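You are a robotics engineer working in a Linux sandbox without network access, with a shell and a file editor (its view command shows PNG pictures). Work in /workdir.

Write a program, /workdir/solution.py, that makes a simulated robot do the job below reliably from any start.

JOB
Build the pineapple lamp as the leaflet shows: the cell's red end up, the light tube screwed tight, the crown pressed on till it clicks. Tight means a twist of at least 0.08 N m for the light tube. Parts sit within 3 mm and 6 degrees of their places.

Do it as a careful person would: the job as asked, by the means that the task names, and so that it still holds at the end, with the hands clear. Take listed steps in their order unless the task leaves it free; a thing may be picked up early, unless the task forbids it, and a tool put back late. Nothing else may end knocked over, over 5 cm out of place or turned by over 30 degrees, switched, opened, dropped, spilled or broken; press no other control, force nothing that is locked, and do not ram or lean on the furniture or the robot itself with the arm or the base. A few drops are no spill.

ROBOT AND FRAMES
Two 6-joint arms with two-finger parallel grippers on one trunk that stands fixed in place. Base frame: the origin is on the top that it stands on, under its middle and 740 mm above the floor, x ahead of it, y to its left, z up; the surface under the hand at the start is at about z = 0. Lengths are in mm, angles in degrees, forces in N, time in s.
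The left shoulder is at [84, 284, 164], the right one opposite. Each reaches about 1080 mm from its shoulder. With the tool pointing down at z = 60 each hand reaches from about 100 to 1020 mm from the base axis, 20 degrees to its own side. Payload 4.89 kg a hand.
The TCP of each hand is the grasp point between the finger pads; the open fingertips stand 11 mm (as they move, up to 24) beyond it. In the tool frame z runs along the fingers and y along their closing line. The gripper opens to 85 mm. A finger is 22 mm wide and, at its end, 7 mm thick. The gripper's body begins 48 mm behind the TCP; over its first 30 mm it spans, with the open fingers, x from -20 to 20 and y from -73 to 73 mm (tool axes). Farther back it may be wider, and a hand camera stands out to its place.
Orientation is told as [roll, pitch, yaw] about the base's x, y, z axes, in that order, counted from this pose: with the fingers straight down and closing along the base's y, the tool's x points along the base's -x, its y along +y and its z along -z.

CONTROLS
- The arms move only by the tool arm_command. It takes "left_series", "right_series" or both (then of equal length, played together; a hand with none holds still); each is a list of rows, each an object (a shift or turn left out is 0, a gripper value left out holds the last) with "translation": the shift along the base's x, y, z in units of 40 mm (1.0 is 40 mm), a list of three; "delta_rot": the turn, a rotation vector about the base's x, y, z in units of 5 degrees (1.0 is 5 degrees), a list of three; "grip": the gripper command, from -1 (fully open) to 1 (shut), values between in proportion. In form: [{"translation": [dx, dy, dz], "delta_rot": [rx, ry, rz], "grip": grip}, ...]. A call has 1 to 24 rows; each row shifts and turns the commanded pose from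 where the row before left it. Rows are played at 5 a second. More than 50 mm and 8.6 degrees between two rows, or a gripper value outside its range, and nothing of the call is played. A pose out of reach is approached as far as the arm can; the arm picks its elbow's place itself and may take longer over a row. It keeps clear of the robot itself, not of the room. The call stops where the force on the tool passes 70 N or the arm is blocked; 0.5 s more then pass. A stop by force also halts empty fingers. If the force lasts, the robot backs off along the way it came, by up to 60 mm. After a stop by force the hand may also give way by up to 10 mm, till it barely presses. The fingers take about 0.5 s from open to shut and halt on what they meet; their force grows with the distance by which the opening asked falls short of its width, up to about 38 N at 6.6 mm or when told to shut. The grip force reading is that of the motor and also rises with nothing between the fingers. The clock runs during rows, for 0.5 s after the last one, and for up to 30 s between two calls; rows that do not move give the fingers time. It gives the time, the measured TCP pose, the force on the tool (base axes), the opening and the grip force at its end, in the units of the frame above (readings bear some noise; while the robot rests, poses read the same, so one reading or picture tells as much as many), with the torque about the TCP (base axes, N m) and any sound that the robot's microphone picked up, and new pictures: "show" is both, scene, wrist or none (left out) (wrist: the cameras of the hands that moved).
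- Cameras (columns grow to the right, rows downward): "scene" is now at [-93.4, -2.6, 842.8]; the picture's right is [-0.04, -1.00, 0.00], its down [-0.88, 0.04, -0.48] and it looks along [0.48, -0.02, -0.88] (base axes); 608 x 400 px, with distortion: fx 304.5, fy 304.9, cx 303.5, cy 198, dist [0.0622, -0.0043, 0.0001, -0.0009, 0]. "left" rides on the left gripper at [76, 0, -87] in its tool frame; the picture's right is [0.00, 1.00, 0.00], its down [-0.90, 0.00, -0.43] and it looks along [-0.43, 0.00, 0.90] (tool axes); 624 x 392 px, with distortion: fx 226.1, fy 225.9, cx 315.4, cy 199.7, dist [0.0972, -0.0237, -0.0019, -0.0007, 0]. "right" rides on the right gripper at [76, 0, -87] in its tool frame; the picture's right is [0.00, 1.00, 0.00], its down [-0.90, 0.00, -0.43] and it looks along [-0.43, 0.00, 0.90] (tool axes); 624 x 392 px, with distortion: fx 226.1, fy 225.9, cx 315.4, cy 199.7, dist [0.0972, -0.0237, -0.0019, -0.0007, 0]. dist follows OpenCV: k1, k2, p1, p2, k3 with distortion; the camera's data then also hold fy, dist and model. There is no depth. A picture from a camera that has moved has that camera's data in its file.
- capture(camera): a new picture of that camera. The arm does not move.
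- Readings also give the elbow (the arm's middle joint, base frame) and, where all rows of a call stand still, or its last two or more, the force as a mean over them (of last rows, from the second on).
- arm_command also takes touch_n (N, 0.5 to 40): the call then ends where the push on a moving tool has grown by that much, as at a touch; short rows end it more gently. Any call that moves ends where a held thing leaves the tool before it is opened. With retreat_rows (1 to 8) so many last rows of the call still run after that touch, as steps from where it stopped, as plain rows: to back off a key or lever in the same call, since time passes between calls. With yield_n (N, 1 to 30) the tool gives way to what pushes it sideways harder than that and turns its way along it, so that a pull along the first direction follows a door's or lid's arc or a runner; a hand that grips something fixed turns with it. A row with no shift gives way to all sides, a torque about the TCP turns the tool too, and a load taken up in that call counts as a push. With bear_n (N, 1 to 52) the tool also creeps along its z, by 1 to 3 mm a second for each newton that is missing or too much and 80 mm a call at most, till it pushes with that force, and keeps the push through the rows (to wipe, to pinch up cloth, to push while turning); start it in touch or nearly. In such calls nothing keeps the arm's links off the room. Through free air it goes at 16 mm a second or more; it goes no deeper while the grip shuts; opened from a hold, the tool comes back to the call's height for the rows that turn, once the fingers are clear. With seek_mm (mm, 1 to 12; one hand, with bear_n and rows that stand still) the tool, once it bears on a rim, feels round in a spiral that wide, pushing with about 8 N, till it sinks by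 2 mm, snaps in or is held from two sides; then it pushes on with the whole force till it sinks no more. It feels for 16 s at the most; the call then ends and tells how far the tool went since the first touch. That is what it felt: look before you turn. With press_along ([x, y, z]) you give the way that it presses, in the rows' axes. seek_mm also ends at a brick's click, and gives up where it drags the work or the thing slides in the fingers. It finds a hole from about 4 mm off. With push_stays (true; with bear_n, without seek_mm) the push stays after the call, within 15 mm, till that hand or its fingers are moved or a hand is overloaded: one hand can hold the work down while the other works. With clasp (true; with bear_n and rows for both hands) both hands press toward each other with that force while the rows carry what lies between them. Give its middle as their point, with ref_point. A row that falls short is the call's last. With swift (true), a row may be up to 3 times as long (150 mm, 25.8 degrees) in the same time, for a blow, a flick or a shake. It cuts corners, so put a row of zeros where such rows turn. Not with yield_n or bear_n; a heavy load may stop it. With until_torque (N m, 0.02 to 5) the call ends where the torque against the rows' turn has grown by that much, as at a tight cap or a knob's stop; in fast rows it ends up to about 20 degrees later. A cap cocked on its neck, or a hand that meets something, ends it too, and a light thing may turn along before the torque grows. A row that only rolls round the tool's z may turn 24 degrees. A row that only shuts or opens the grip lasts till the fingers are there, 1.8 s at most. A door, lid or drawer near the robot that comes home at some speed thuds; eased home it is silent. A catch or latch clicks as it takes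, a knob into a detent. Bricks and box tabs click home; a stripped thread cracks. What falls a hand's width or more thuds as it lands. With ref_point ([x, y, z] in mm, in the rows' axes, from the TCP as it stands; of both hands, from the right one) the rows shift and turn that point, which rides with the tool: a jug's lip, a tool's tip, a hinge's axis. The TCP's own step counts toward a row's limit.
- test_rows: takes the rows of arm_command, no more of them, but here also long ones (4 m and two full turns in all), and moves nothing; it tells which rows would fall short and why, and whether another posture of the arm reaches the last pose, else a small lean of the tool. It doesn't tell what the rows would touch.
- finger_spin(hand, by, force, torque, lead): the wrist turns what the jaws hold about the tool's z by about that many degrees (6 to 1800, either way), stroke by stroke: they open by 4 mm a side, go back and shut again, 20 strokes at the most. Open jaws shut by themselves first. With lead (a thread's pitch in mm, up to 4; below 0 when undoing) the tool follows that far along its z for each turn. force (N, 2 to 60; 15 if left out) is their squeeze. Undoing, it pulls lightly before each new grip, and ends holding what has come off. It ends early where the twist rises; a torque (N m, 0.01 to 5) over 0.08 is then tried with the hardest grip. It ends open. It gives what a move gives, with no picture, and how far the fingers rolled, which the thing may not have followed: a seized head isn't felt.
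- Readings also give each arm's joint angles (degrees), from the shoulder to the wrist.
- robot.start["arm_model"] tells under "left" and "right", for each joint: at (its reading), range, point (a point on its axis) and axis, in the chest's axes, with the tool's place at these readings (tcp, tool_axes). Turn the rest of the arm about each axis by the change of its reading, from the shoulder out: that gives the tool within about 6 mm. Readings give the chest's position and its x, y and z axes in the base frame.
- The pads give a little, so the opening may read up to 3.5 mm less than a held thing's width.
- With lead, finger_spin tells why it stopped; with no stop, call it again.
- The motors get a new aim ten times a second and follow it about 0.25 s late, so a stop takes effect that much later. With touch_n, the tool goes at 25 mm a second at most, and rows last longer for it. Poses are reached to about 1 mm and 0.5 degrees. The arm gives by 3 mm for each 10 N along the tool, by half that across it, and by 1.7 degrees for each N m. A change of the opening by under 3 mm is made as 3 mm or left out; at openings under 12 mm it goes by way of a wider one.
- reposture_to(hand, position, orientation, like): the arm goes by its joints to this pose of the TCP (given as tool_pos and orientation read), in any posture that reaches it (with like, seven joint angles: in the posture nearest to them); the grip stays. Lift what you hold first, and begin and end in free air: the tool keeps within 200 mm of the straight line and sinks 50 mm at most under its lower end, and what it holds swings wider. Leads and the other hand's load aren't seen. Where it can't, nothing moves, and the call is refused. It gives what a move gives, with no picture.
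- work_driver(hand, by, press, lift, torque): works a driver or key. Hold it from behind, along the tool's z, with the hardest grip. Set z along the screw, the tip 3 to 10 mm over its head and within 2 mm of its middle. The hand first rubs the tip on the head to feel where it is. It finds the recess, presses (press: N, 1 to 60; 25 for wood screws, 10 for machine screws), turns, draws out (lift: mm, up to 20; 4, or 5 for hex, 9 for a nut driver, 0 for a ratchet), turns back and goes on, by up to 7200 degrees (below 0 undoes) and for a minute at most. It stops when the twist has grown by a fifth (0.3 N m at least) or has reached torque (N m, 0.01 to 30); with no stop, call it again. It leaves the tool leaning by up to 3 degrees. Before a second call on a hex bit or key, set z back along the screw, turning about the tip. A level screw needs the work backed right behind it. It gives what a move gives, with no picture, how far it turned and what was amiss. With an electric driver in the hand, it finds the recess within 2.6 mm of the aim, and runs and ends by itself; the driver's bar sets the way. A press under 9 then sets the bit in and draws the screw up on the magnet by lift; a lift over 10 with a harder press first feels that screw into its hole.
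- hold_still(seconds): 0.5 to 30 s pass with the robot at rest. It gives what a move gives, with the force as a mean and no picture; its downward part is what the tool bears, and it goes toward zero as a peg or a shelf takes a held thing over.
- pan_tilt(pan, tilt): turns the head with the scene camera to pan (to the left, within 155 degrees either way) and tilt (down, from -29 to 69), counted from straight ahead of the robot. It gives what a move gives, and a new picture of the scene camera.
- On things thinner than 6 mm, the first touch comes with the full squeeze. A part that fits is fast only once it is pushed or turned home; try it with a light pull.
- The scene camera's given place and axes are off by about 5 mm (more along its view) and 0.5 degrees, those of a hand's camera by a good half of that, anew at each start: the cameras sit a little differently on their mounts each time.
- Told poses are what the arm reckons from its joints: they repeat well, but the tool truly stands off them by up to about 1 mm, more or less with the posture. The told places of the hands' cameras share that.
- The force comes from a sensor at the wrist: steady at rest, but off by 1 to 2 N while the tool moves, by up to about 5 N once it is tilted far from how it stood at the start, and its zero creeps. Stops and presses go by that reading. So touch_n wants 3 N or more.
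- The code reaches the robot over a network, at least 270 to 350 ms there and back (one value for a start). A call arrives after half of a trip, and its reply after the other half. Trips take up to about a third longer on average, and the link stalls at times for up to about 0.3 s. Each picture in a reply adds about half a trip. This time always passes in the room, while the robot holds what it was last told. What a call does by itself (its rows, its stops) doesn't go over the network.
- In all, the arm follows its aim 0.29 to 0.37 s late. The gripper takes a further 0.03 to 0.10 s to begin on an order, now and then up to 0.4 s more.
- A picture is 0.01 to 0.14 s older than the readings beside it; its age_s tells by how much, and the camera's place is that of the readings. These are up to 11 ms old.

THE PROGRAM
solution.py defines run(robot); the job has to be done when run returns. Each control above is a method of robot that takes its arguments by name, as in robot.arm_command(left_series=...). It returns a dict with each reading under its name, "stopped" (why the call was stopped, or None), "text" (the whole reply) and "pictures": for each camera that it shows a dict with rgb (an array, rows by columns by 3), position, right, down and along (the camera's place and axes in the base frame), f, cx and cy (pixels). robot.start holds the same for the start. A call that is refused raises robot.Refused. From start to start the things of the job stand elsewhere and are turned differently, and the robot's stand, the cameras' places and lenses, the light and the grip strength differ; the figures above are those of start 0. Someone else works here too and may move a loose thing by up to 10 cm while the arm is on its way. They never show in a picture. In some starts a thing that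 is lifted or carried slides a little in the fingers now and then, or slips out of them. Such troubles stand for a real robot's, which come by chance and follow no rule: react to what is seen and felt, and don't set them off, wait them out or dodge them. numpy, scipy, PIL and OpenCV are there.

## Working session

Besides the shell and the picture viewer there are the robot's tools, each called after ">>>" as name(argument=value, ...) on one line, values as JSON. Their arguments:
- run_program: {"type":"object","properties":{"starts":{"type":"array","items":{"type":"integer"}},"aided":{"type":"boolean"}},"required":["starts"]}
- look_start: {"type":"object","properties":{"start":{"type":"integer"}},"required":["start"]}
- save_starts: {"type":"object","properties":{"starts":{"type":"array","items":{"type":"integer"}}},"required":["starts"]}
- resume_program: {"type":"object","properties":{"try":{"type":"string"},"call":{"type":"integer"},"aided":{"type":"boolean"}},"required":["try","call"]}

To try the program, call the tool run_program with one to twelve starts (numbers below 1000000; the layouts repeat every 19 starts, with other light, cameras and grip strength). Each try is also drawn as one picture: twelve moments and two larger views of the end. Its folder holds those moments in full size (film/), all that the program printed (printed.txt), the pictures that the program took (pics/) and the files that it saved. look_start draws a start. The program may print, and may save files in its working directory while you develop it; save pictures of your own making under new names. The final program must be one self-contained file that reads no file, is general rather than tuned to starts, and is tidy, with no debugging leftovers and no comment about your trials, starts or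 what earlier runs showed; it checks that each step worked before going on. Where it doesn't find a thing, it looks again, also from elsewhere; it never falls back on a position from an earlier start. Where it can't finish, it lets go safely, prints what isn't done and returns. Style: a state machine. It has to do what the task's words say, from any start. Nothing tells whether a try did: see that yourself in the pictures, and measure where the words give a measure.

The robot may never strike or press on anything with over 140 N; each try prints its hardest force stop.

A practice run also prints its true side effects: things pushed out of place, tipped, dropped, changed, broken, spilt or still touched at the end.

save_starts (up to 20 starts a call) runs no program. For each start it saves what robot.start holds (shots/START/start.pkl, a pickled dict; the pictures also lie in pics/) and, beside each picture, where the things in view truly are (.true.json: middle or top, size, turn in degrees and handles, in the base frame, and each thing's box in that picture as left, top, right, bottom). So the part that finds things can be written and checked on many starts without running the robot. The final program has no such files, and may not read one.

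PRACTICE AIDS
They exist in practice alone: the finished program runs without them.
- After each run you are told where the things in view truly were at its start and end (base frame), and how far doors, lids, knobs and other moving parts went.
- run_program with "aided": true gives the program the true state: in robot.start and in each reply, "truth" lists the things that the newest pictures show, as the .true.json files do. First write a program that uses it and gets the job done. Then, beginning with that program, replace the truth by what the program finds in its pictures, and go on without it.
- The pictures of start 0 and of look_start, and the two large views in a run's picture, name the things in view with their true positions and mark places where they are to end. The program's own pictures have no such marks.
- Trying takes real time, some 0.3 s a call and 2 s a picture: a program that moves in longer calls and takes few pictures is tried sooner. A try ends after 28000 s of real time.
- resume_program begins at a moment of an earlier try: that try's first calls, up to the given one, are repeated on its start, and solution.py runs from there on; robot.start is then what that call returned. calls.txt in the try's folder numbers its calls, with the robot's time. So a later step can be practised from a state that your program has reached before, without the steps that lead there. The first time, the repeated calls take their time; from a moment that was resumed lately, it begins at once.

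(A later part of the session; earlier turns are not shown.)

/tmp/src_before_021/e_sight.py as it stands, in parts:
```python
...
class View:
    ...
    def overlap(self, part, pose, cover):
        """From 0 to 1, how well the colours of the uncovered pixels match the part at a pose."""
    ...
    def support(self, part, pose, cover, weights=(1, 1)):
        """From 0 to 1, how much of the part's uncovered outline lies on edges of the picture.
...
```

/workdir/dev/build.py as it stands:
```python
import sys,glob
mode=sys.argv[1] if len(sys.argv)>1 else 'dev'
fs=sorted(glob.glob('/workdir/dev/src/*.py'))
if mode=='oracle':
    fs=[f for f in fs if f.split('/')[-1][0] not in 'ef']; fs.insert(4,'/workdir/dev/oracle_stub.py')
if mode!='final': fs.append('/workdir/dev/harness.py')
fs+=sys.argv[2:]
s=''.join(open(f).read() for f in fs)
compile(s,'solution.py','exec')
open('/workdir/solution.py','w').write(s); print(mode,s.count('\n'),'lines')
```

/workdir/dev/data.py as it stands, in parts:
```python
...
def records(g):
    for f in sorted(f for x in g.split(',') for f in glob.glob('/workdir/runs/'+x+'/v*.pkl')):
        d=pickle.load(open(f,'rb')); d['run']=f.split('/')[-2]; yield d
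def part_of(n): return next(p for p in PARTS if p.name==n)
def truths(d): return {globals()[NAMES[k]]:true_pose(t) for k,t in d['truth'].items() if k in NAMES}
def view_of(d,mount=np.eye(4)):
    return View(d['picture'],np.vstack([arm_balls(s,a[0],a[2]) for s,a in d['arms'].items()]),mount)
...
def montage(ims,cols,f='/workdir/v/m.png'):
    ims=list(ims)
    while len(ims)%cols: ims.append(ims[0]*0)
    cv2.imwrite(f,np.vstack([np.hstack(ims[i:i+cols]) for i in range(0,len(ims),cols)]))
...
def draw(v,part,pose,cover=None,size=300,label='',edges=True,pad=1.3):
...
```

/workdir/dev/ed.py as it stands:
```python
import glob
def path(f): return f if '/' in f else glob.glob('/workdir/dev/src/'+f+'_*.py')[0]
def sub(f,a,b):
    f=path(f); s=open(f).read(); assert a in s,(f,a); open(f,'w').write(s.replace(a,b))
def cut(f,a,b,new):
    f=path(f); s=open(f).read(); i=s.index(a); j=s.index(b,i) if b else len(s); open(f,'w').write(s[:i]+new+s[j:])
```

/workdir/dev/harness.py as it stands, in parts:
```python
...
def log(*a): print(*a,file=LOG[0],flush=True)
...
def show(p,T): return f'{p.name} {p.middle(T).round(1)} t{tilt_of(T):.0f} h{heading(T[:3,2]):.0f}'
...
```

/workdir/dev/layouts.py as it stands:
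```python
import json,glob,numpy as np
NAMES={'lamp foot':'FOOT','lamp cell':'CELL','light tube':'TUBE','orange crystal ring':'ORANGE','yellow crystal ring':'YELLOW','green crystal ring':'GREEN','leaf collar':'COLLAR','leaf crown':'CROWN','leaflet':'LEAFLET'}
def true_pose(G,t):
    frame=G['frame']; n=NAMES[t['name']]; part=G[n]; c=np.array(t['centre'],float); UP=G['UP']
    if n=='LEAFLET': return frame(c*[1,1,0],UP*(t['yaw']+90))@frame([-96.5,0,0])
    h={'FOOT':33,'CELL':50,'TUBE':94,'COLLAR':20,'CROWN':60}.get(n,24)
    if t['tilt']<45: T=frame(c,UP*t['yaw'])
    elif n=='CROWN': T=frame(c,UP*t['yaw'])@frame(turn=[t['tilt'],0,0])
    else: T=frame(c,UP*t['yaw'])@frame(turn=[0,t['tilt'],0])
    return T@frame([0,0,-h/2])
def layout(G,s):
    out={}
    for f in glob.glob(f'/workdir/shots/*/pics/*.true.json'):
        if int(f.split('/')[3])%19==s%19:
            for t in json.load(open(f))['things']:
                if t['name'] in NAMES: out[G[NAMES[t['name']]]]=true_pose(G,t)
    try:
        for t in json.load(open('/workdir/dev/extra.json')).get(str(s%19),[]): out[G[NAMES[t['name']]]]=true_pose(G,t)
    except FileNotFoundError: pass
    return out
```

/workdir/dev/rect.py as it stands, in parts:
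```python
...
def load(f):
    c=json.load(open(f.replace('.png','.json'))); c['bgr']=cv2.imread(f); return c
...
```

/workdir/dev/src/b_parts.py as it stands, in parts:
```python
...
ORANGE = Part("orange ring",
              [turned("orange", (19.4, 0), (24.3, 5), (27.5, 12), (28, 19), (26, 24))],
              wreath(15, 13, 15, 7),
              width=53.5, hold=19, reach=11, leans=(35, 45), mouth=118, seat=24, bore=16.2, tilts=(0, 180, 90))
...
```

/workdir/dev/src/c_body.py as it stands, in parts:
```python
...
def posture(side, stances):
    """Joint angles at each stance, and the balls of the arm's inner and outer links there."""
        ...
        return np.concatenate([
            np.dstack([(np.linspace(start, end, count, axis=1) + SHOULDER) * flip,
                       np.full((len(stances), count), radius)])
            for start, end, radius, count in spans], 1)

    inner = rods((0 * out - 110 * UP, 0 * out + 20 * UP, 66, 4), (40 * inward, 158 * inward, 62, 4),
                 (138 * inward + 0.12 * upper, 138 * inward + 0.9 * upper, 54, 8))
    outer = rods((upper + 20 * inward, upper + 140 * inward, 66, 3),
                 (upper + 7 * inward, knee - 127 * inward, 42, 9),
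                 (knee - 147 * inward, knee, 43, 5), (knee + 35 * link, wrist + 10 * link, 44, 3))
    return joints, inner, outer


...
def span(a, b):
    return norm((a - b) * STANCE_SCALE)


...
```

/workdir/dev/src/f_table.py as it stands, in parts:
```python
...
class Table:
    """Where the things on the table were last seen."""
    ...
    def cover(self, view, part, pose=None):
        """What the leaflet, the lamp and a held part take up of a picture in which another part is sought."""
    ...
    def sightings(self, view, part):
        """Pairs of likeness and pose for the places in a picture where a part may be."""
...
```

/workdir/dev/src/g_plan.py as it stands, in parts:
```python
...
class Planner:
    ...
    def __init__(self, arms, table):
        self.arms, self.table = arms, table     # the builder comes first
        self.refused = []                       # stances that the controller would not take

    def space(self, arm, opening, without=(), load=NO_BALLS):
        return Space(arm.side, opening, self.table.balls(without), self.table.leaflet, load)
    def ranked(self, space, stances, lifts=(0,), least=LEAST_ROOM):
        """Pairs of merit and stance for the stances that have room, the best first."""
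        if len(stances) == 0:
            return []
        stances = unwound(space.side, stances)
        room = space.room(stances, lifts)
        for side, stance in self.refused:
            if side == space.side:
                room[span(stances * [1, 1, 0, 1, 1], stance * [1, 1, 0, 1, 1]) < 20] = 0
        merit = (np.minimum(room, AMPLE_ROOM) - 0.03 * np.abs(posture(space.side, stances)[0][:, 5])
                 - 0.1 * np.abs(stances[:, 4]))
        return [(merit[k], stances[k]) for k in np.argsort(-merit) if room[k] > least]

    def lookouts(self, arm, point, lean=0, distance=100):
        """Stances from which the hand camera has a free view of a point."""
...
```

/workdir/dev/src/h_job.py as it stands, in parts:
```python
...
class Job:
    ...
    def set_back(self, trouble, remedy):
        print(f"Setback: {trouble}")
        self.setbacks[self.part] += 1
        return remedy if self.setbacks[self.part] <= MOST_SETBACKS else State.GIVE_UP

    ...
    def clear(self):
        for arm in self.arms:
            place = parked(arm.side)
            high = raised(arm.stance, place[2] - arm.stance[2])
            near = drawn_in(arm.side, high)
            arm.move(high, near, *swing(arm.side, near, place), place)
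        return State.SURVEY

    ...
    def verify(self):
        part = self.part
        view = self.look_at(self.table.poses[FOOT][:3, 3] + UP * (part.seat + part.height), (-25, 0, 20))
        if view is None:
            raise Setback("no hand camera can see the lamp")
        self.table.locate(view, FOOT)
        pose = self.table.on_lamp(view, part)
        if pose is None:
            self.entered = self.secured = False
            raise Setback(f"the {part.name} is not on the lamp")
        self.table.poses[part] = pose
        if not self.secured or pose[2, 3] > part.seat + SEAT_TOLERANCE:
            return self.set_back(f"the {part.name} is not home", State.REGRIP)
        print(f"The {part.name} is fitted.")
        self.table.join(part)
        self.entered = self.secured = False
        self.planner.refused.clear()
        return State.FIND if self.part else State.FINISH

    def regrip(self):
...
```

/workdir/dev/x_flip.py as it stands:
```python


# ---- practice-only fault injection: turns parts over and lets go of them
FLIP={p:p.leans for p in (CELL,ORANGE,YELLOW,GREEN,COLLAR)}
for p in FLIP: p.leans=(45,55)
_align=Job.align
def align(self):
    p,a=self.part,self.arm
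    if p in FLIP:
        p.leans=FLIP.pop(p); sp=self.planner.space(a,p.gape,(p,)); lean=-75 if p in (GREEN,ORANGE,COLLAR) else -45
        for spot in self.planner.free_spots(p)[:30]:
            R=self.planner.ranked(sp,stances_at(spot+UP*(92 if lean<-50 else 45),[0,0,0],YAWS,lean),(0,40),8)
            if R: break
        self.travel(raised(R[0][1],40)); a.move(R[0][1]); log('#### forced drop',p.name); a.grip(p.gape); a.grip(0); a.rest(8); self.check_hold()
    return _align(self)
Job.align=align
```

```bash
cd /workdir/dev && export OMP_NUM_THREADS=1 && cat >> data.py <<'E'
def table_of(d):
    t=Table(); t.leaflet=d['leaflet']; t.leaflet_found=True; t.lamp=[part_of(x) for x in d['lamp']]
    t.poses={part_of(k):P for k,P in d['poses'].items()}; t.held=part_of(d['part']) if d['held'] is not None else None
    return t
LOG[0]=open('/dev/null','w')
E
python - <<'E'
exec(open('data.py').read())
ims=[];n=0
for d in records('024_start8'):
    if d['part']=='orange ring' and d['tag'] in('PICK','FIND') and n<2:
        n+=1; p=ORANGE
        v=view_of(d,d['mount']); T=truths(d)[p]; t=table_of(d); c=t.cover(v,p,T)
        print(d['id'],d['tag'],d['arms'][d['hand']][0].round(),v.overlap(p,T,c),v.support(p,T,c),[(round(float(l),2),show(p,P)) for l,P in t.sightings(v,p)])
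        ims+= [draw(v,p,T,c,size=392,pad=2), d['picture']['rgb'][...,::-1]]
montage(ims,2)
E
```

```text
42 FIND [ 297. -164.  115.  -60.    0.] 0.8956005586592178 0.9049395585509455 [(0.64, 'orange ring [ 298.1 -165.3   12. ] t180 h-90'), (0.91, 'orange ring [ 297.3 -163.9   12. ] t0 h0'), (0.51, 'orange ring [ 296.7 -164.1   28. ] t90 h115'), (0.44, 'orange ring [ 292.8 -156.1   28. ] t90 h-60'), (0.91, 'orange ring [ 297.3 -163.9   12. ] t0 h0')]
43 PICK [ 301. -170.   92.  -60.   45.] 0.3023905619372866 0.619533990784512 [(0.16, 'orange ring [ 337.2 -146.8   12. ] t180 h-90'), (0.1, 'orange ring [ 330.6 -136.4   28. ] t90 h72'), (0.12, 'orange ring [ 340.7 -137.4   28. ] t90 h-101'), (0.22, 'orange ring [ 338.8 -152.6   12. ] t0 h0'), (0.44, 'orange ring [ 296.8 -163.7   12. ] t0 h180')]
```

View /workdir/v/m.png

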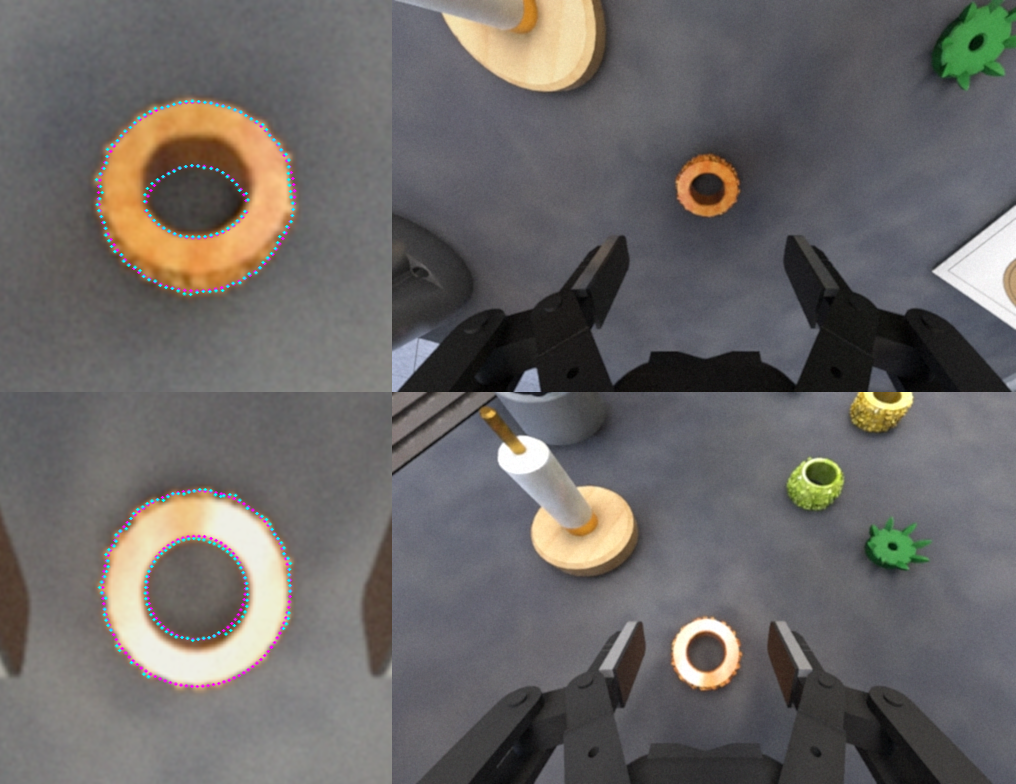

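```bash
cd /workdir/dev && export OMP_NUM_THREADS=1 && python - <<'E'
exec(open('data.py').read())
import re
for s in ([269.7,0.2,97.2,14.5,-75],[389.9,-79.8,115.5,14.4,-75.4],[349.5,79.6,114.5,31.1,-75.1]):
    j,i,o=posture('right',np.array(s)); print(j.round(), 'lowest',(o[0,:,2]-o[0,:,3]).round(), o[0,[0,11,12,16]].round())
# lowest model point of the outer links in all runs
R=[]
for f in glob.glob('/workdir/runs/0[12]*/log.txt'):
    for l in open(f):
        m=re.match(r'\s+\d+ t\d+ ([lr]) n\d+ .*?(\[.*?\]) (\[.*?\]) F',l)
        if m:
            p,o=eval(m[2]),eval(m[3])
            if o[1]<-15 and o[1]>-60:
                side='left' if m[1]=='l' else 'right'; j,i,ob=posture(side,np.array([*p,o[2],o[1]])); R.append(((ob[0,:,2]-ob[0,:,3]).min().round(),f.split('/')[-2],p,o,'blocked' in l))
R.sort(); [print(r) for r in R[:6]]
E
grep -c blocked /workdir/runs/0[12]*/printed.txt | grep -v ":0"; ls /workdir/runs/024_start2/film
```

```text
[[ 71.  46. 136. 246. 144.  21.]] lowest [396. 396. 396. 420. 371. 322. 273. 224. 175. 126.  77.  28.  27.  27.  27.  27.  27.  57.  91. 125.] [[ 140. -127.  462.   66.]
 [ 149. -141.   70.   42.]
 [ 168. -148.   70.   43.]
 [  29. -100.   70.   43.]]
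[[ 43.  44. 144. 262. 118.   8.]] lowest [403. 403. 403. 427. 378. 330. 281. 233. 184. 136.  87.  39.  38.  38.  38.  38.  38.  70. 106. 142.] [[ 262. -202.  469.   66.]
 [ 230. -250.   81.   42.]
 [ 243. -264.   81.   43.]
 [ 142. -158.   81.   43.]]
[[ 57.  44. 130. 247. 115.   7.]] lowest [404. 404. 404. 428. 380. 331. 282. 234. 185. 136.  88.  39.  38.  38.  38.  38.  38.  70. 106. 142.] [[ 205. -163.  470.   66.]
 [ 240. -135.   81.   42.]
 [ 256. -146.   81.   43.]
 [ 134.  -65.   81.   43.]]
(np.float64(94.0), '023_start11', [263.4, -13.2, 35.4], [-0.1, -45.3, 59.9], False)
(np.float64(94.0), '023_start11', [263.4, -13.2, 35.5], [-0.1, -45.3, 59.9], False)
(np.float64(95.0), '023_start11', [262.7, -12.3, 36.3], [-0.1, -45.3, 60.0], False)
(np.float64(95.0), '023_start11', [262.7, -12.3, 36.4], [-0.1, -45.3, 60.0], False)
(np.float64(95.0), '023_start11', [262.8, -13.2, 36.1], [-0.1, -45.4, 60.1], False)
(np.float64(95.0), '023_start11', [262.8, -13.1, 36.1], [-0.1, -45.4, 60.1], False)
/workdir/runs/024_start11/printed.txt:2
/workdir/runs/024_start2/printed.txt:2
00_0s.png
01_52s.png
02_94s.png
03_152s.png
04_206s.png
05_323s.png
06_456s.png
07_617s.png
08_721s.png
09_851s.png
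10_994s.png
11_1165s.png
```

```bash
cd /workdir/dev && export OMP_NUM_THREADS=1 && python - <<'E'
from ed import *
sub('c','(upper + 7 * inward, knee - 127 * inward, 42, 9),','(upper + 7 * inward, upper + 1.1 * (knee - 127 * inward - upper), 42, 9),')
sub('g','''        self.refused = []                       # stances that the controller would not take
''','''        self.refused = []                       # stances that the controller would not take
        self.troubled = []                      # stances in which something went wrong
''')
sub('g','''                 - 0.1 * np.abs(stances[:, 4]))
''','''                 - 0.1 * np.abs(stances[:, 4]))
        for stance in self.troubled:
            merit -= 12 * np.exp(-(span(stances * [1, 1, 0, 1, 1], stance * [1, 1, 0, 1, 1]) / 80) ** 2)
''')
sub('h','''        self.setbacks[self.part] += 1
''','''        self.planner.troubled.append(self.arm.stance)
        self.setbacks[self.part] += 1
''')
sub('h','''        self.planner.refused.clear()
''','''        self.planner.refused.clear()
        self.planner.troubled.clear()
''')
sub('./x_flip.py','92 if lean<-50','135 if lean<-50')
E
python build.py dev x_flip.py; awk '/FIND leaf collar/{exit} /FIND green/{f=1} f' ../runs/024_start2/log.txt | grep "!!\|grasp\|in_hand\|truth green\|update.*green\|####\|touch" | cut -c1-150 | head -50
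```

```text
dev 1808 lines
   grasp right FIT [320. 114.  25.  45.  45.] 45
   349 t735 r n11 touch_n=5 [320.0, 114.2, 24.3] [0.1, 44.8, 45.2] F [1.2, 0.7, 0.7] T [-0.03, -0.04, -0.02] o 69.4 0.1  
      truth green crystal ring [311.0, 103.0, 74.0] -81.0 7 [57.0, 91.0]
      truth green crystal ring [369.0, 90.0, 129.0] -35.0 120 [90.0, 168.0]
      truth green crystal ring [369.0, 89.0, 110.0] -34.0 120 [72.0, 149.0]
!! the right arm stopped: stopped in row 2 (right hand): the arm was blocked (forearm on something outside); the commanded pose is now the measured on
      truth green crystal ring [369.0, 89.0, 216.0] -34.0 120 [177.0, 254.0]
      truth green crystal ring [219.0, 61.0, 14.0] -172.0 179 [1.0, 26.0]
!! the right arm stopped: stopped in row 5 (right hand): the held thing left the tool; the commanded pose is now the measured one
      truth green crystal ring [219.0, 61.0, 12.0] -173.0 180 [0.0, 24.0]
   update 4 leaflet [484. 177.] ['lamp foot [140.5  61.9  12. ] t0 h180', 'leaf collar [241.3 199.9   9.1] t0 h0', 'leaf crown [306.2 -10.7  14.8] t84
   update 4 leaflet [484. 177.] ['lamp foot [133.4  64.   12. ] t0 h0', 'green ring [219.   60.9  12. ] t180 h-90', 'leaf collar [234.4 200.3   9.1] t
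   grasp right SHIFT [219.  61.  30. 165.   0.] 0
   376 t796 r n11 touch_n=5 [219.9, 60.3, 29.6] [0.2, 0.0, 164.8] F [0.3, 0.0, 1.2] T [0.01, 0.03, -0.01] o 69.4 0.0  
      truth green crystal ring [218.0, 61.0, 77.0] -173.0 180 [65.0, 89.0]
      truth green crystal ring [352.0, 80.0, 77.0] 82.0 180 [65.0, 89.0]
   in_hand green ring [-1.44  0.    5.78] slip [-0.33  0.   -0.22] -0.0 0.83
      truth green crystal ring [351.0, 80.0, 20.0] 82.0 180 [8.0, 32.0]
   382 t810 r n13 touch_n=5 [349.8, 79.0, 37.7] [0.2, 0.0, 59.8] F [-0.2, -0.1, 0.7] T [0.01, -0.03, 0.02] o 53.7 48.2  
      truth green crystal ring [351.0, 80.0, 12.0] 82.0 180 [0.0, 24.0]
   383 t812 r n21 touch_n=5 [349.7, 79.0, 30.0] [0.2, 0.0, 59.8] F [0.6, -0.2, 2.0] T [0.05, 0.03, 0.02] o 53.7 48.0  stopped in row 7 (right hand): t
   grasp right TURN [351.  93.  21.  90.  70.] -45
   395 t834 r n11 touch_n=5 [350.9, 93.7, 20.9] [0.0, 69.8, 90.0] F [1.2, 1.1, 0.3] T [0.05, -0.04, -0.14] o 69.4 0.2  stopped in row 11 (right hand):
!! the fingers met something on the way to the green ring
   update 4 leaflet [484. 177.] ['green ring [361.2  78.9  12. ] t180 h-90', 'lamp foot [140.5  61.9  12. ] t0 h0', 'leaf collar [241.3 199.9   9.1] t
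   update 3 leaflet [484. 177.] ['green ring [351.   80.3  12. ] t180 h90', 'leaf collar [234.3 200.3   9.1] t0 h0']
   grasp right TURN [351.  94.  21.  90.  70.] -45
   412 t878 r n11 touch_n=5 [351.4, 93.8, 21.3] [-0.5, 69.9, 89.3] F [1.7, 1.4, -0.2] T [-0.02, 0.03, -0.22] o 69.4 0.1  stopped in row 11 (right hand
!! the fingers met something on the way to the green ring
   update 4 leaflet [483. 176.] ['green ring [361.4  78.9  12. ] t180 h-90', 'lamp foot [140.6  61.8  12. ] t0 h0', 'leaf collar [241.4 199.9   9.1] t
   update 3 leaflet [483. 176.] ['green ring [351.   80.3  12. ] t180 h-90', 'leaf collar [234.2 200.3   9.1] t0 h-0', 'leaf crown [300.3  -9.2  14.8]
   grasp right TURN [351.  94.  21.  90.  70.] -45
   429 t922 r n11 touch_n=5 [351.8, 94.3, 21.0] [0.0, 69.8, 89.7] F [1.4, 1.6, 0.1] T [-0.02, 0.0, -0.16] o 69.4 0.0  
      truth green crystal ring [352.0, 79.0, 78.0] 82.0 180 [66.0, 90.0]
      truth green crystal ring [351.0, 80.0, 94.0] -132.0 65 [61.0, 127.0]
   in_hand green ring [ 7.66  0.   12.32] slip [-0.04  0.    0.16] 0.3 0.73
      truth green crystal ring [351.0, 80.0, 36.0] -131.0 65 [2.0, 69.0]
   435 t938 r n13 touch_n=5 [338.6, 73.1, 45.6] [0.2, -45.4, 29.9] F [0.1, -0.6, -0.3] T [0.08, 0.18, 0.04] o 53.7 48.2  
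      truth green crystal ring [351.0, 81.0, 30.0] -131.0 65 [-3.0, 63.0]
   436 t940 r n21 touch_n=5 [338.8, 73.4, 39.9] [0.2, -45.4, 29.9] F [-0.5, -0.5, 0.7] T [0.06, 0.12, -0.01] o 53.7 48.8  stopped in row 6 (right hand
      truth green crystal ring [329.0, 60.0, 12.0] -134.0 0 [0.0, 24.0]
   update 3 leaflet [442. 194.] ['green ring [329.5  60.6  12. ] t0 h0']
   grasp right FIT [329.  61.  23.  45.   0.] 0
   448 t960 r n11 touch_n=5 [330.2, 60.5, 22.8] [0.0, -0.1, 45.0] F [0.4, 0.2, 1.6] T [-0.01, 0.04, 0.02] o 69.4 0.0  
      truth green crystal ring [329.0, 59.0, 78.0] -134.0 0 [66.0, 90.0]
      truth green crystal ring [150.0, 95.0, 144.0] -119.0 0 [132.0, 156.0]
   in_hand green ring [ 0.51  0.   23.12] slip [0.02 0.   0.02] 0.0 0.74
      truth green crystal ring [134.0, 63.0, 144.0] -119.0 0 [132.0, 156.0]
      truth green crystal ring [134.0, 63.0, 103.0] -119.0 0 [91.0, 115.0]
   455 t973 r n24 touch_n=5 [133.9, 64.4, 113.9] [-0.1, -0.3, 59.9] F [-0.1, 0.6, 0.1] T [0.03, 0.08, 0.01] o 54.4 48.4  stopped in row 16 (right hand
```

>>> run_program(starts=[8,11,13], aided=true)

```text
start 8: the program ran to its end; ended at 1289 s after 632 calls; force stops 0; side effects: wj lamp green was dropped, not set down; wj lamp orange was dropped, not set down; picture: runs/025_start8/film.png
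truly, at the start (base frame, mm): lamp foot middle [136.0, -119.0, 17.0], turned 94.0 degrees; lamp cell middle [447.0, -70.0, 25.0], turned 103.0 degrees; orange crystal ring middle [297.0, -164.0, 12.0], turned -68.0 degrees; yellow crystal ring middle [332.0, 188.0, 12.0], turned -5.0 degrees; green crystal ring middle [310.0, 50.0, 12.0], turned -112.0 degrees; leaf collar middle [402.0, 14.0, 10.0], turned -60.0 degrees; light tube middle [360.0, 391.0, 15.0], turned 144.0 degrees; leaf crown middle [213.0, 192.0, 15.0], turned 109.0 degrees; leaflet middle [637.0, 84.0, 133.0], turned -86.0 degrees; sealed bead pot middle [700.0, -360.0, 39.0], turned -90.0 degrees; sealed bead pot middle [710.0, 510.0, 39.0], turned -90.0 degrees; sealed bead pot middle [690.0, 600.0, 39.0], turned -90.0 degrees
truly, at the end (base frame, mm): lamp foot middle [138.0, -122.0, 17.0], turned 66.0 degrees; orange crystal ring middle [138.0, -122.0, 36.0], turned 123.0 degrees; yellow crystal ring middle [138.0, -123.0, 60.0], turned -180.0 degrees; green crystal ring middle [138.0, -123.0, 84.0], turned 112.0 degrees; leaf collar middle [137.0, -123.0, 106.0], turned -74.0 degrees; leaf crown middle [138.0, -122.0, 137.0], turned -164.0 degrees
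Setback: the cell is not between the pads
The cell is fitted.
The light tube is fitted.
Setback: the orange ring is not where it was
Setback: the orange ring is not between the pads
Setback: the fingers met something on the way to the orange ring
Setback: the fingers met something on the way to the orange ring
Setback: the fingers met something on the way to the orange ring
The orange ring is fitted.
Setback: the yellow ring is not where it was
Setback: the lamp foot is not where it was
Setback: the yellow ring has swivelled in the fingers
The yellow ring is fitted.
Setback: the green ring is not between the pads
The green ring is fitted.
Setback: the leaf collar is not between the pads
The leaf collar is fitted.
Setback: the lamp foot is not where it was
Setback: the lamp foot is not where it was
Setback: the lamp foot is not where it was
Setback: the lamp foot is not where it was
Setback: the leaf crown has swivelled in the fingers
The leaf crown is fitted.
The lamp is built.
calls 632 real 1520 cpu 122

start 11: the program ran to its end; ended at 1092 s after 458 calls; force stops 0; side effects: none; picture: runs/025_start11/film.png
truly, at the start (base frame, mm): lamp foot middle [122.0, 83.0, 17.0], turned 109.0 degrees; lamp cell middle [269.0, 117.0, 25.0], turned 131.0 degrees; orange crystal ring middle [251.0, -186.0, 12.0], turned 53.0 degrees; yellow crystal ring middle [278.0, 29.0, 12.0], turned 48.0 degrees; green crystal ring middle [111.0, -62.0, 12.0], turned 119.0 degrees; leaf collar middle [141.0, 243.0, 10.0], turned 16.0 degrees; leaf crown middle [26.0, -162.0, 15.0], turned 48.0 degrees; leaflet middle [456.0, 155.0, 133.0], turned -93.0 degrees; sealed bead pot middle [540.0, 600.0, 39.0], turned -90.0 degrees; sealed bead pot middle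 [560.0, 510.0, 39.0], turned -90.0 degrees; sealed bead pot middle [530.0, 880.0, 39.0], turned -90.0 degrees; sealed bead pot middle [550.0, -360.0, 39.0], turned -90.0 degrees
truly, at the end (base frame, mm): lamp foot middle [123.0, 85.0, 17.0], turned 106.0 degrees; orange crystal ring middle [246.0, -55.0, 12.0], turned -176.0 degrees; yellow crystal ring middle [211.0, 75.0, 12.0], turned 49.0 degrees; green crystal ring middle [111.0, -62.0, 12.0], turned 119.0 degrees; leaf collar middle [141.0, 243.0, 10.0], turned 16.0 degrees; light tube middle [123.0, 85.0, 71.0], turned -115.0 degrees; leaf crown middle [26.0, -162.0, 15.0], turned 48.0 degrees
Setback: the cell is not between the pads
The cell is fitted.
The light tube is fitted.
Setback: the orange ring is not between the pads
Setback: the fingers met something on the way to the orange ring
Setback: the fingers met something on the way to the orange ring
Setback: the fingers met something on the way to the orange ring
Setback: the fingers met something on the way to the orange ring
Setback: the fingers met something on the way to the orange ring
Setback: the fingers met something on the way to the orange ring
Setback: the fingers met something on the way to the orange ring
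Setback: the fingers met something on the way to the orange ring
Setback: the fingers met something on the way to the orange ring
Setback: the fingers met something on the way to the orange ring
Setback: the fingers met something on the way to the orange ring
Setback: the fingers met something on the way to the orange ring
Not done: fitting the orange ring, yellow ring, green ring, leaf collar, leaf crown
calls 458 real 1054 cpu 112

start 13: the program ran to its end; ended at 1094 s after 472 calls; force stops 0; side effects: none; picture: runs/025_start13/film.png
truly, at the start (base frame, mm): lamp foot middle [303.0, 259.0, 17.0], turned -160.0 degrees; lamp cell middle [133.0, 247.0, 25.0], turned -62.0 degrees; orange crystal ring middle [373.0, -200.0, 12.0], turned 83.0 degrees; yellow crystal ring middle [30.0, -146.0, 12.0], turned -101.0 degrees; green crystal ring middle [286.0, -264.0, 12.0], turned 88.0 degrees; leaf collar middle [241.0, 126.0, 10.0], turned 141.0 degrees; light tube middle [270.0, -106.0, 15.0], turned -92.0 degrees; leaf crown middle [132.0, -254.0, 15.0], turned -117.0 degrees; sealed bead pot middle [610.0, 410.0, 39.0], turned -90.0 degrees; leaflet middle [525.0, -36.0, 133.0], turned -90.0 degrees; sealed bead pot middle [590.0, 500.0, 39.0], turned -90.0 degrees; sealed bead pot middle [600.0, -460.0, 39.0], turned -90.0 degrees
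truly, at the end (base frame, mm): lamp foot middle [306.0, 258.0, 17.0], turned -172.0 degrees; orange crystal ring middle [304.0, 22.0, 12.0], turned -95.0 degrees; yellow crystal ring middle [30.0, -146.0, 12.0], turned -101.0 degrees; green crystal ring middle [286.0, -264.0, 12.0], turned 88.0 degrees; leaf collar middle [241.0, 126.0, 10.0], turned 141.0 degrees; light tube middle [306.0, 258.0, 71.0], turned -177.0 degrees; leaf crown middle [132.0, -254.0, 15.0], turned -117.0 degrees
Setback: the cell is not where it was
Setback: the cell is not between the pads
Setback: the cell is not between the pads
The cell is fitted.
The light tube is fitted.
Setback: the orange ring is not between the pads
Setback: the fingers met something on the way to the orange ring
Setback: the fingers met something on the way to the orange ring
Setback: the fingers met something on the way to the orange ring
Setback: the fingers met something on the way to the orange ring
Setback: the fingers met something on the way to the orange ring
Setback: the fingers met something on the way to the orange ring
Setback: the fingers met something on the way to the orange ring
Setback: the fingers met something on the way to the orange ring
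Setback: the fingers met something on the way to the orange ring
Setback: the fingers met something on the way to the orange ring
Setback: the fingers met something on the way to the orange ring
Setback: the fingers met something on the way to the orange ring
Not done: fitting the orange ring, yellow ring, green ring, leaf collar, leaf crown
calls 472 real 1041 cpu 112
```

```bash
cd /workdir/runs && grep -h -B1 "^!! the fingers met" 025*/log.txt | grep touch | cut -c1-140 | head -8; grep -h "grasp.*70\.\]" 025*/log.txt | head -5; grep -n "truth lamp foot" 025_start8/log.txt 023_start5/log.txt 025_start13/log.txt; grep -n "== SCREW\|== RELEASE light" 025_start8/log.txt 023_start5/log.txt 025_start13/log.txt;  grep -B4 "^!! .*where it was\|^!! .*swivel" 025_start8/log.txt 025_start13/log.txt | grep "view\|!!\|in_hand" | cut -c1-140
```

```text
   227 t485 r n11 touch_n=5 [248.2, -62.9, 21.5] [0.6, 70.0, -74.3] F [2.6, 0.3, 0.3] T [-0.03, 0.06, 0.36] o 70.0 0.1  stopped in row 11 (r
   244 t528 r n11 touch_n=5 [248.3, -62.6, 22.0] [-0.2, 69.9, -75.3] F [2.1, 0.8, -0.1] T [0.01, 0.07, 0.31] o 70.0 0.1  stopped in row 11 (
   288 t637 r n11 touch_n=5 [249.8, -61.4, 21.4] [-0.1, 70.0, -60.1] F [2.6, 0.6, 0.5] T [-0.06, 0.07, 0.33] o 70.0 0.2  stopped in row 11 (
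   309 t692 l n11 touch_n=5 [241.3, -62.5, 21.1] [0.1, 69.8, -119.8] F [2.4, 4.0, 0.9] T [-0.28, 0.29, -0.02] o 70.5 0.1  stopped in row 11 
   328 t746 l n11 touch_n=5 [241.0, -63.4, 21.2] [0.1, 69.8, -119.6] F [3.8, 4.0, 0.7] T [-0.26, 0.32, 0.13] o 70.5 0.1  stopped in row 11 (
   344 t788 r n11 touch_n=5 [249.6, -62.1, 21.6] [0.1, 69.9, -60.1] F [2.0, 0.4, 0.2] T [-0.01, 0.06, 0.26] o 70.0 0.0  stopped in row 11 (r
   364 t843 l n11 touch_n=5 [240.8, -63.2, 21.3] [0.0, 69.9, -119.9] F [3.2, 4.5, 1.2] T [-0.29, 0.3, 0.06] o 70.5 0.0  stopped in row 11 (l
   382 t889 r n11 touch_n=5 [248.7, -61.7, 21.0] [-0.4, 69.8, -60.3] F [1.8, 0.3, 0.1] T [0.01, 0.06, 0.23] o 70.0 0.1  stopped in row 11 (r
   grasp right TURN [248. -63.  20. -75.  70.] -45
   grasp right TURN [248. -63.  20. -75.  70.] -45
   grasp left TURN [ 241.  -62.   20. -120.   70.] -45
   grasp right TURN [246. -62.  20. -60.  70.] -45
   grasp left TURN [ 241.  -62.   20. -120.   70.] -45
025_start8/log.txt:1:      truth lamp foot [136.0, -119.0, 17.0] 94.0 0 [0.0, 33.0]
025_start8/log.txt:237:      truth lamp foot [139.0, -123.0, 17.0] 83.0 1 [0.0, 34.0]
025_start8/log.txt:248:      truth lamp foot [141.0, -120.0, 17.0] 59.0 1 [0.0, 35.0]
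025_start8/log.txt:256:      truth lamp foot [139.0, -119.0, 17.0] 59.0 1 [0.0, 34.0]
025_start8/log.txt:261:      truth lamp foot [135.0, -122.0, 17.0] 64.0 0 [0.0, 33.0]
025_start8/log.txt:270:      truth lamp foot [138.0, -122.0, 17.0] 66.0 0 [0.0, 33.0]
023_start5/log.txt:1:      truth lamp foot [178.0, 85.0, 17.0] 66.0 0 [0.0, 33.0]
023_start5/log.txt:324:      truth lamp foot [179.0, 91.0, 17.0] 55.0 1 [0.0, 35.0]
023_start5/log.txt:332:      truth lamp foot [180.0, 89.0, 17.0] 55.0 0 [0.0, 34.0]
023_start5/log.txt:358:      truth lamp foot [180.0, 87.0, 17.0] 42.0 0 [0.0, 33.0]
025_start13/log.txt:1:      truth lamp foot [303.0, 259.0, 17.0] -160.0 0 [0.0, 33.0]
025_start13/log.txt:257:      truth lamp foot [307.0, 261.0, 17.0] -166.0 0 [0.0, 33.0]
025_start13/log.txt:264:      truth lamp foot [305.0, 260.0, 17.0] -166.0 0 [0.0, 34.0]
025_start8/log.txt:233:== SCREW light tube cpu 38
025_start8/log.txt:292:== RELEASE light tube cpu 38
023_start5/log.txt:320:== SCREW light tube cpu 56
023_start5/log.txt:372:== RELEASE light tube cpu 56
025_start13/log.txt:253:== SCREW light tube cpu 38
025_start13/log.txt:299:== RELEASE light tube cpu 38
025_start8/log.txt-   view 28 left
025_start8/log.txt:!! the orange ring is not where it was
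025_start8/log.txt-   view 50 left
025_start8/log.txt:!! the yellow ring is not where it was
025_start8/log.txt-   view 54 left
025_start8/log.txt-   in_hand yellow ring [ 0.98  0.   34.01] slip [11.61  0.   11.79] -13.8 0.45
025_start8/log.txt:!! the lamp foot is not where it was
025_start8/log.txt-   view 56 left
025_start8/log.txt-   in_hand yellow ring [-3.07  0.   32.97] slip [-4.05  0.   -1.04] 20.3 0.74
025_start8/log.txt:!! the yellow ring has swivelled in the fingers
025_start8/log.txt-   view 82 left
025_start8/log.txt-   in_hand leaf crown [-15.22  -0.    29.45] slip [-0.1  -0.   -0.11] -0.1 0.57
025_start8/log.txt:!! the lamp foot is not where it was
025_start8/log.txt-   view 84 left
025_start8/log.txt-   in_hand leaf crown [-15.26  -0.    29.4 ] slip [-0.03  0.   -0.05] 0.0 0.69
025_start8/log.txt:!! the lamp foot is not where it was
025_start8/log.txt-   view 86 left
025_start8/log.txt-   in_hand leaf crown [-16.35  -0.    27.73] slip [-1.09  0.   -1.67] 4.5 0.73
025_start8/log.txt:!! the lamp foot is not where it was
025_start8/log.txt-   view 88 left
025_start8/log.txt-   in_hand leaf crown [-16.39  -0.    27.7 ] slip [-0.04  0.   -0.04] -0.0 0.72
025_start8/log.txt:!! the lamp foot is not where it was
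025_start8/log.txt-   view 90 left
025_start8/log.txt-   in_hand leaf crown [-17.87  -0.    26.37] slip [-1.48  0.   -1.33] 4.1 0.64
025_start8/log.txt:!! the leaf crown has swivelled in the fingers
025_start13/log.txt-   view 8 left
025_start13/log.txt:!! the cell is not where it was
```

```bash
cd /workdir/dev && export OMP_NUM_THREADS=1 && sed -n 222,272p ../runs/025_start8/log.txt | grep -v "truth lamp cell" | cut -c1-135; cat > t_why.py <<'E'
exec(open('/workdir/dev/data.py').read())
ims=[]
for a in sys.argv[1:]:
    run,i,p=a.split(':'); p=globals()[p]; d=pickle.load(open(f'/workdir/runs/{run}/v{int(i):03d}.pkl','rb'))
    v=view_of(d,d['mount']); t=table_of(d); T=truths(d).get(p,t.poses.get(p)); c=t.cover(v,p,T)
    print(a,d['tag'],d['arms'][d['hand']][0].round(),'ov %.2f sup %.2f'%(v.overlap(p,T,c),v.support(p,T,c)),[(round(float(l),2),show(p,P)) for l,P in sorted(t.sightings(v,p),key=lambda s:-s[0])[:2]])
    ims+= [draw(v,p,T,c,size=392,pad=1.6), d['picture']['rgb'][:,116:508,::-1]]
montage(ims,4)
E
python t_why.py 025_start8:54:FOOT 025_start8:82:FOOT 025_start8:86:FOOT 025_start13:8:CELL
```

```text
   144 t296 l n8 [139.8, -150.5, 136.6] [0.0, 0.5, -74.8] F [-0.1, 0.2, 0.4] T [-0.01, -0.02, 0.03] o 29.7 47.2  
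   view 25 left
   in_hand light tube [ 0.58  0.   67.29] slip [0.43 0.   2.59] 1.2 0.63
   locate lamp foot [ 136.4 -119.6   12. ] t0 h0
== INSERT light tube cpu 38
      truth light tube [137.0, -120.0, 115.0] -102.0 1 [67.0, 162.0]
   146 t299 l n3 [137.5, -121.1, 139.4] [-0.4, 1.1, -74.8] F [-0.4, -0.5, 0.6] T [0.06, -0.09, 0.01] o 29.7 46.5  
      truth light tube [137.0, -120.0, 77.0] -102.0 1 [30.0, 124.0]
   147 t303 l n20 touch_n=5 [137.3, -121.1, 101.7] [-0.3, 1.0, -74.8] F [-1.1, 0.8, 1.4] T [-0.11, -0.15, 0.03] o 29.7 47.0  stopped in
   gap 10.4
   gap 10.4
== SCREW light tube cpu 38
   gap 10.4
   148 t305 l n3 [137.3, -121.1, 101.7] [-0.3, 1.0, -74.8] F [-0.9, 0.8, 1.1] T [-0.1, -0.12, 0.04] o 29.7 46.0  
   149 t306 l n2 [137.1, -121.1, 101.6] [-0.3, 0.9, -74.8] F [-2.0, 2.5, 5.5] T [-0.11, -0.18, 0.05] o 29.7 46.1  
      truth lamp foot [139.0, -123.0, 17.0] 83.0 1 [0.0, 34.0]
      truth light tube [138.0, -123.0, 76.0] 118.0 1 [29.0, 124.0]
   150 t310 l n12 until_torque=0.08 [137.5, -122.3, 100.8] [0.0, 1.0, 145.2] F [0.5, -0.5, 5.5] T [0.09, 0.06, 0.04] o 29.7 46.5  
   151 t311 l n1 [138.0, -122.1, 100.7] [0.2, 0.9, 145.2] F [-0.4, 0.2, 1.1] T [-0.03, -0.07, 0.01] o 44.4 0.0  
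   152 t313 l n1 [136.8, -120.8, 100.6] [-0.1, 1.3, 144.7] F [-0.5, 0.1, 0.5] T [-0.01, -0.07, -0.01] o 44.4 0.0  
   153 t316 l n14 [136.9, -120.9, 100.4] [0.0, 1.0, 65.0] F [0.0, 0.1, 0.5] T [0.01, -0.01, 0.02] o 44.4 0.2  
      truth light tube [137.0, -122.0, 77.0] 118.0 1 [29.0, 124.0]
   154 t318 l n1 [137.2, -121.1, 100.8] [0.0, 1.0, 65.0] F [0.3, -0.5, 0.7] T [0.02, -0.01, 0.02] o 29.9 46.7  
   155 t319 l n2 [137.8, -121.6, 100.5] [0.1, 0.9, 65.0] F [1.2, -0.1, 4.7] T [0.09, 0.07, 0.0] o 29.9 47.1  
      truth lamp foot [141.0, -120.0, 17.0] 59.0 1 [0.0, 35.0]
      truth light tube [140.0, -121.0, 76.0] -162.0 1 [28.0, 123.0]
   156 t325 l n24 until_torque=0.08 [138.6, -120.8, 99.4] [-0.3, 1.3, 145.1] F [2.6, 2.9, 8.3] T [0.07, -0.06, 0.06] o 29.9 47.0  
      truth light tube [141.0, -120.0, 75.0] -162.0 0 [28.0, 122.0]
   157 t327 l n1 [138.9, -120.7, 99.3] [-0.1, 1.2, 144.9] F [-0.2, 0.0, 0.7] T [0.01, -0.06, 0.03] o 44.4 0.0  
   158 t328 l n1 [137.2, -120.8, 98.3] [-0.1, 1.2, 144.9] F [-0.5, 0.4, 1.0] T [-0.06, -0.07, 0.03] o 44.4 0.1  
   159 t332 l n14 [137.1, -120.9, 98.9] [-0.1, 1.1, 65.2] F [-0.7, 0.3, 0.5] T [-0.01, -0.09, -0.01] o 44.4 0.2  
      truth lamp foot [139.0, -119.0, 17.0] 59.0 1 [0.0, 34.0]
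      truth light tube [138.0, -119.0, 75.0] -162.0 1 [28.0, 122.0]
   160 t334 l n1 [137.1, -121.3, 99.2] [-0.1, 1.0, 65.1] F [1.1, 0.6, 2.8] T [0.08, -0.01, -0.01] o 29.7 46.8  
   161 t335 l n1 [137.3, -121.4, 99.1] [0.1, 1.1, 65.1] F [1.2, 0.6, 5.5] T [0.09, 0.1, -0.01] o 29.7 47.0  
      truth lamp foot [135.0, -122.0, 17.0] 64.0 0 [0.0, 33.0]
      truth light tube [135.0, -122.0, 73.0] -82.0 0 [26.0, 120.0]
   162 t343 l n24 until_torque=0.08 [136.5, -122.7, 97.1] [0.3, 1.2, 145.2] F [-2.3, -4.8, 7.3] T [-0.17, -0.02, 0.01] o 29.7 47.0  
   163 t345 l n1 [136.5, -122.6, 97.1] [0.3, 1.2, 145.1] F [-0.3, 0.3, 0.7] T [-0.03, -0.04, -0.01] o 44.4 0.1  
   164 t346 l n1 [137.7, -121.8, 96.9] [-0.1, 0.9, 145.1] F [-0.2, 0.2, 0.7] T [-0.02, -0.07, 0.02] o 44.4 0.1  
   165 t350 l n14 [137.2, -121.2, 96.9] [-0.2, 1.2, 65.1] F [-0.4, 0.1, 0.8] T [0.0, -0.07, 0.02] o 44.4 0.2  
   166 t352 l n1 [137.0, -121.0, 97.0] [-0.1, 1.2, 65.0] F [-1.5, 1.4, 0.9] T [-0.03, -0.01, 0.02] o 29.9 46.7  
   167 t353 l n2 [136.8, -120.9, 96.8] [-0.3, 1.2, 65.0] F [-2.3, 2.6, 5.5] T [0.0, -0.07, 0.03] o 29.9 46.6  
      truth lamp foot [138.0, -122.0, 17.0] 66.0 0 [0.0, 33.0]
      truth light tube [138.0, -122.0, 72.0] -2.0 0 [25.0, 119.0]
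025_start8:54:FOOT ALIGN [ 156. -210.  155.  -75.   45.] ov 0.32 sup 0.50 [(0.39, 'lamp foot [ 137.1 -122.3   12. ] t0 h180'), (0.39, 'lamp foot [ 137.1 -122.3   12. ] t0 h0')]
025_start8:82:FOOT ALIGN [ 216. -201.  160.  -45.   58.] ov 0.20 sup 0.20 [(0.5, 'lamp foot [-128.1  443.    12. ] t0 h0'), (0.29, 'lamp foot [-137.  -390.8   12. ] t0 h0')]
025_start8:86:FOOT ALIGN [252. -90. 160.  15.  58.] ov 0.29 sup 0.27 [(0.34, 'lamp foot [-130.9 -338.5   12. ] t0 h0'), (0.28, 'lamp foot [ 138.  -122.8   12. ] t0 h0')]
025_start13:8:CELL PICK [142. 244. 117. -15.  45.] ov 0.40 sup 0.47 [(0.44, 'cell [132.9 246.8  24. ] t0 h0'), (0.43, 'cell [132.9 246.8  24. ] t0 h180')]
```

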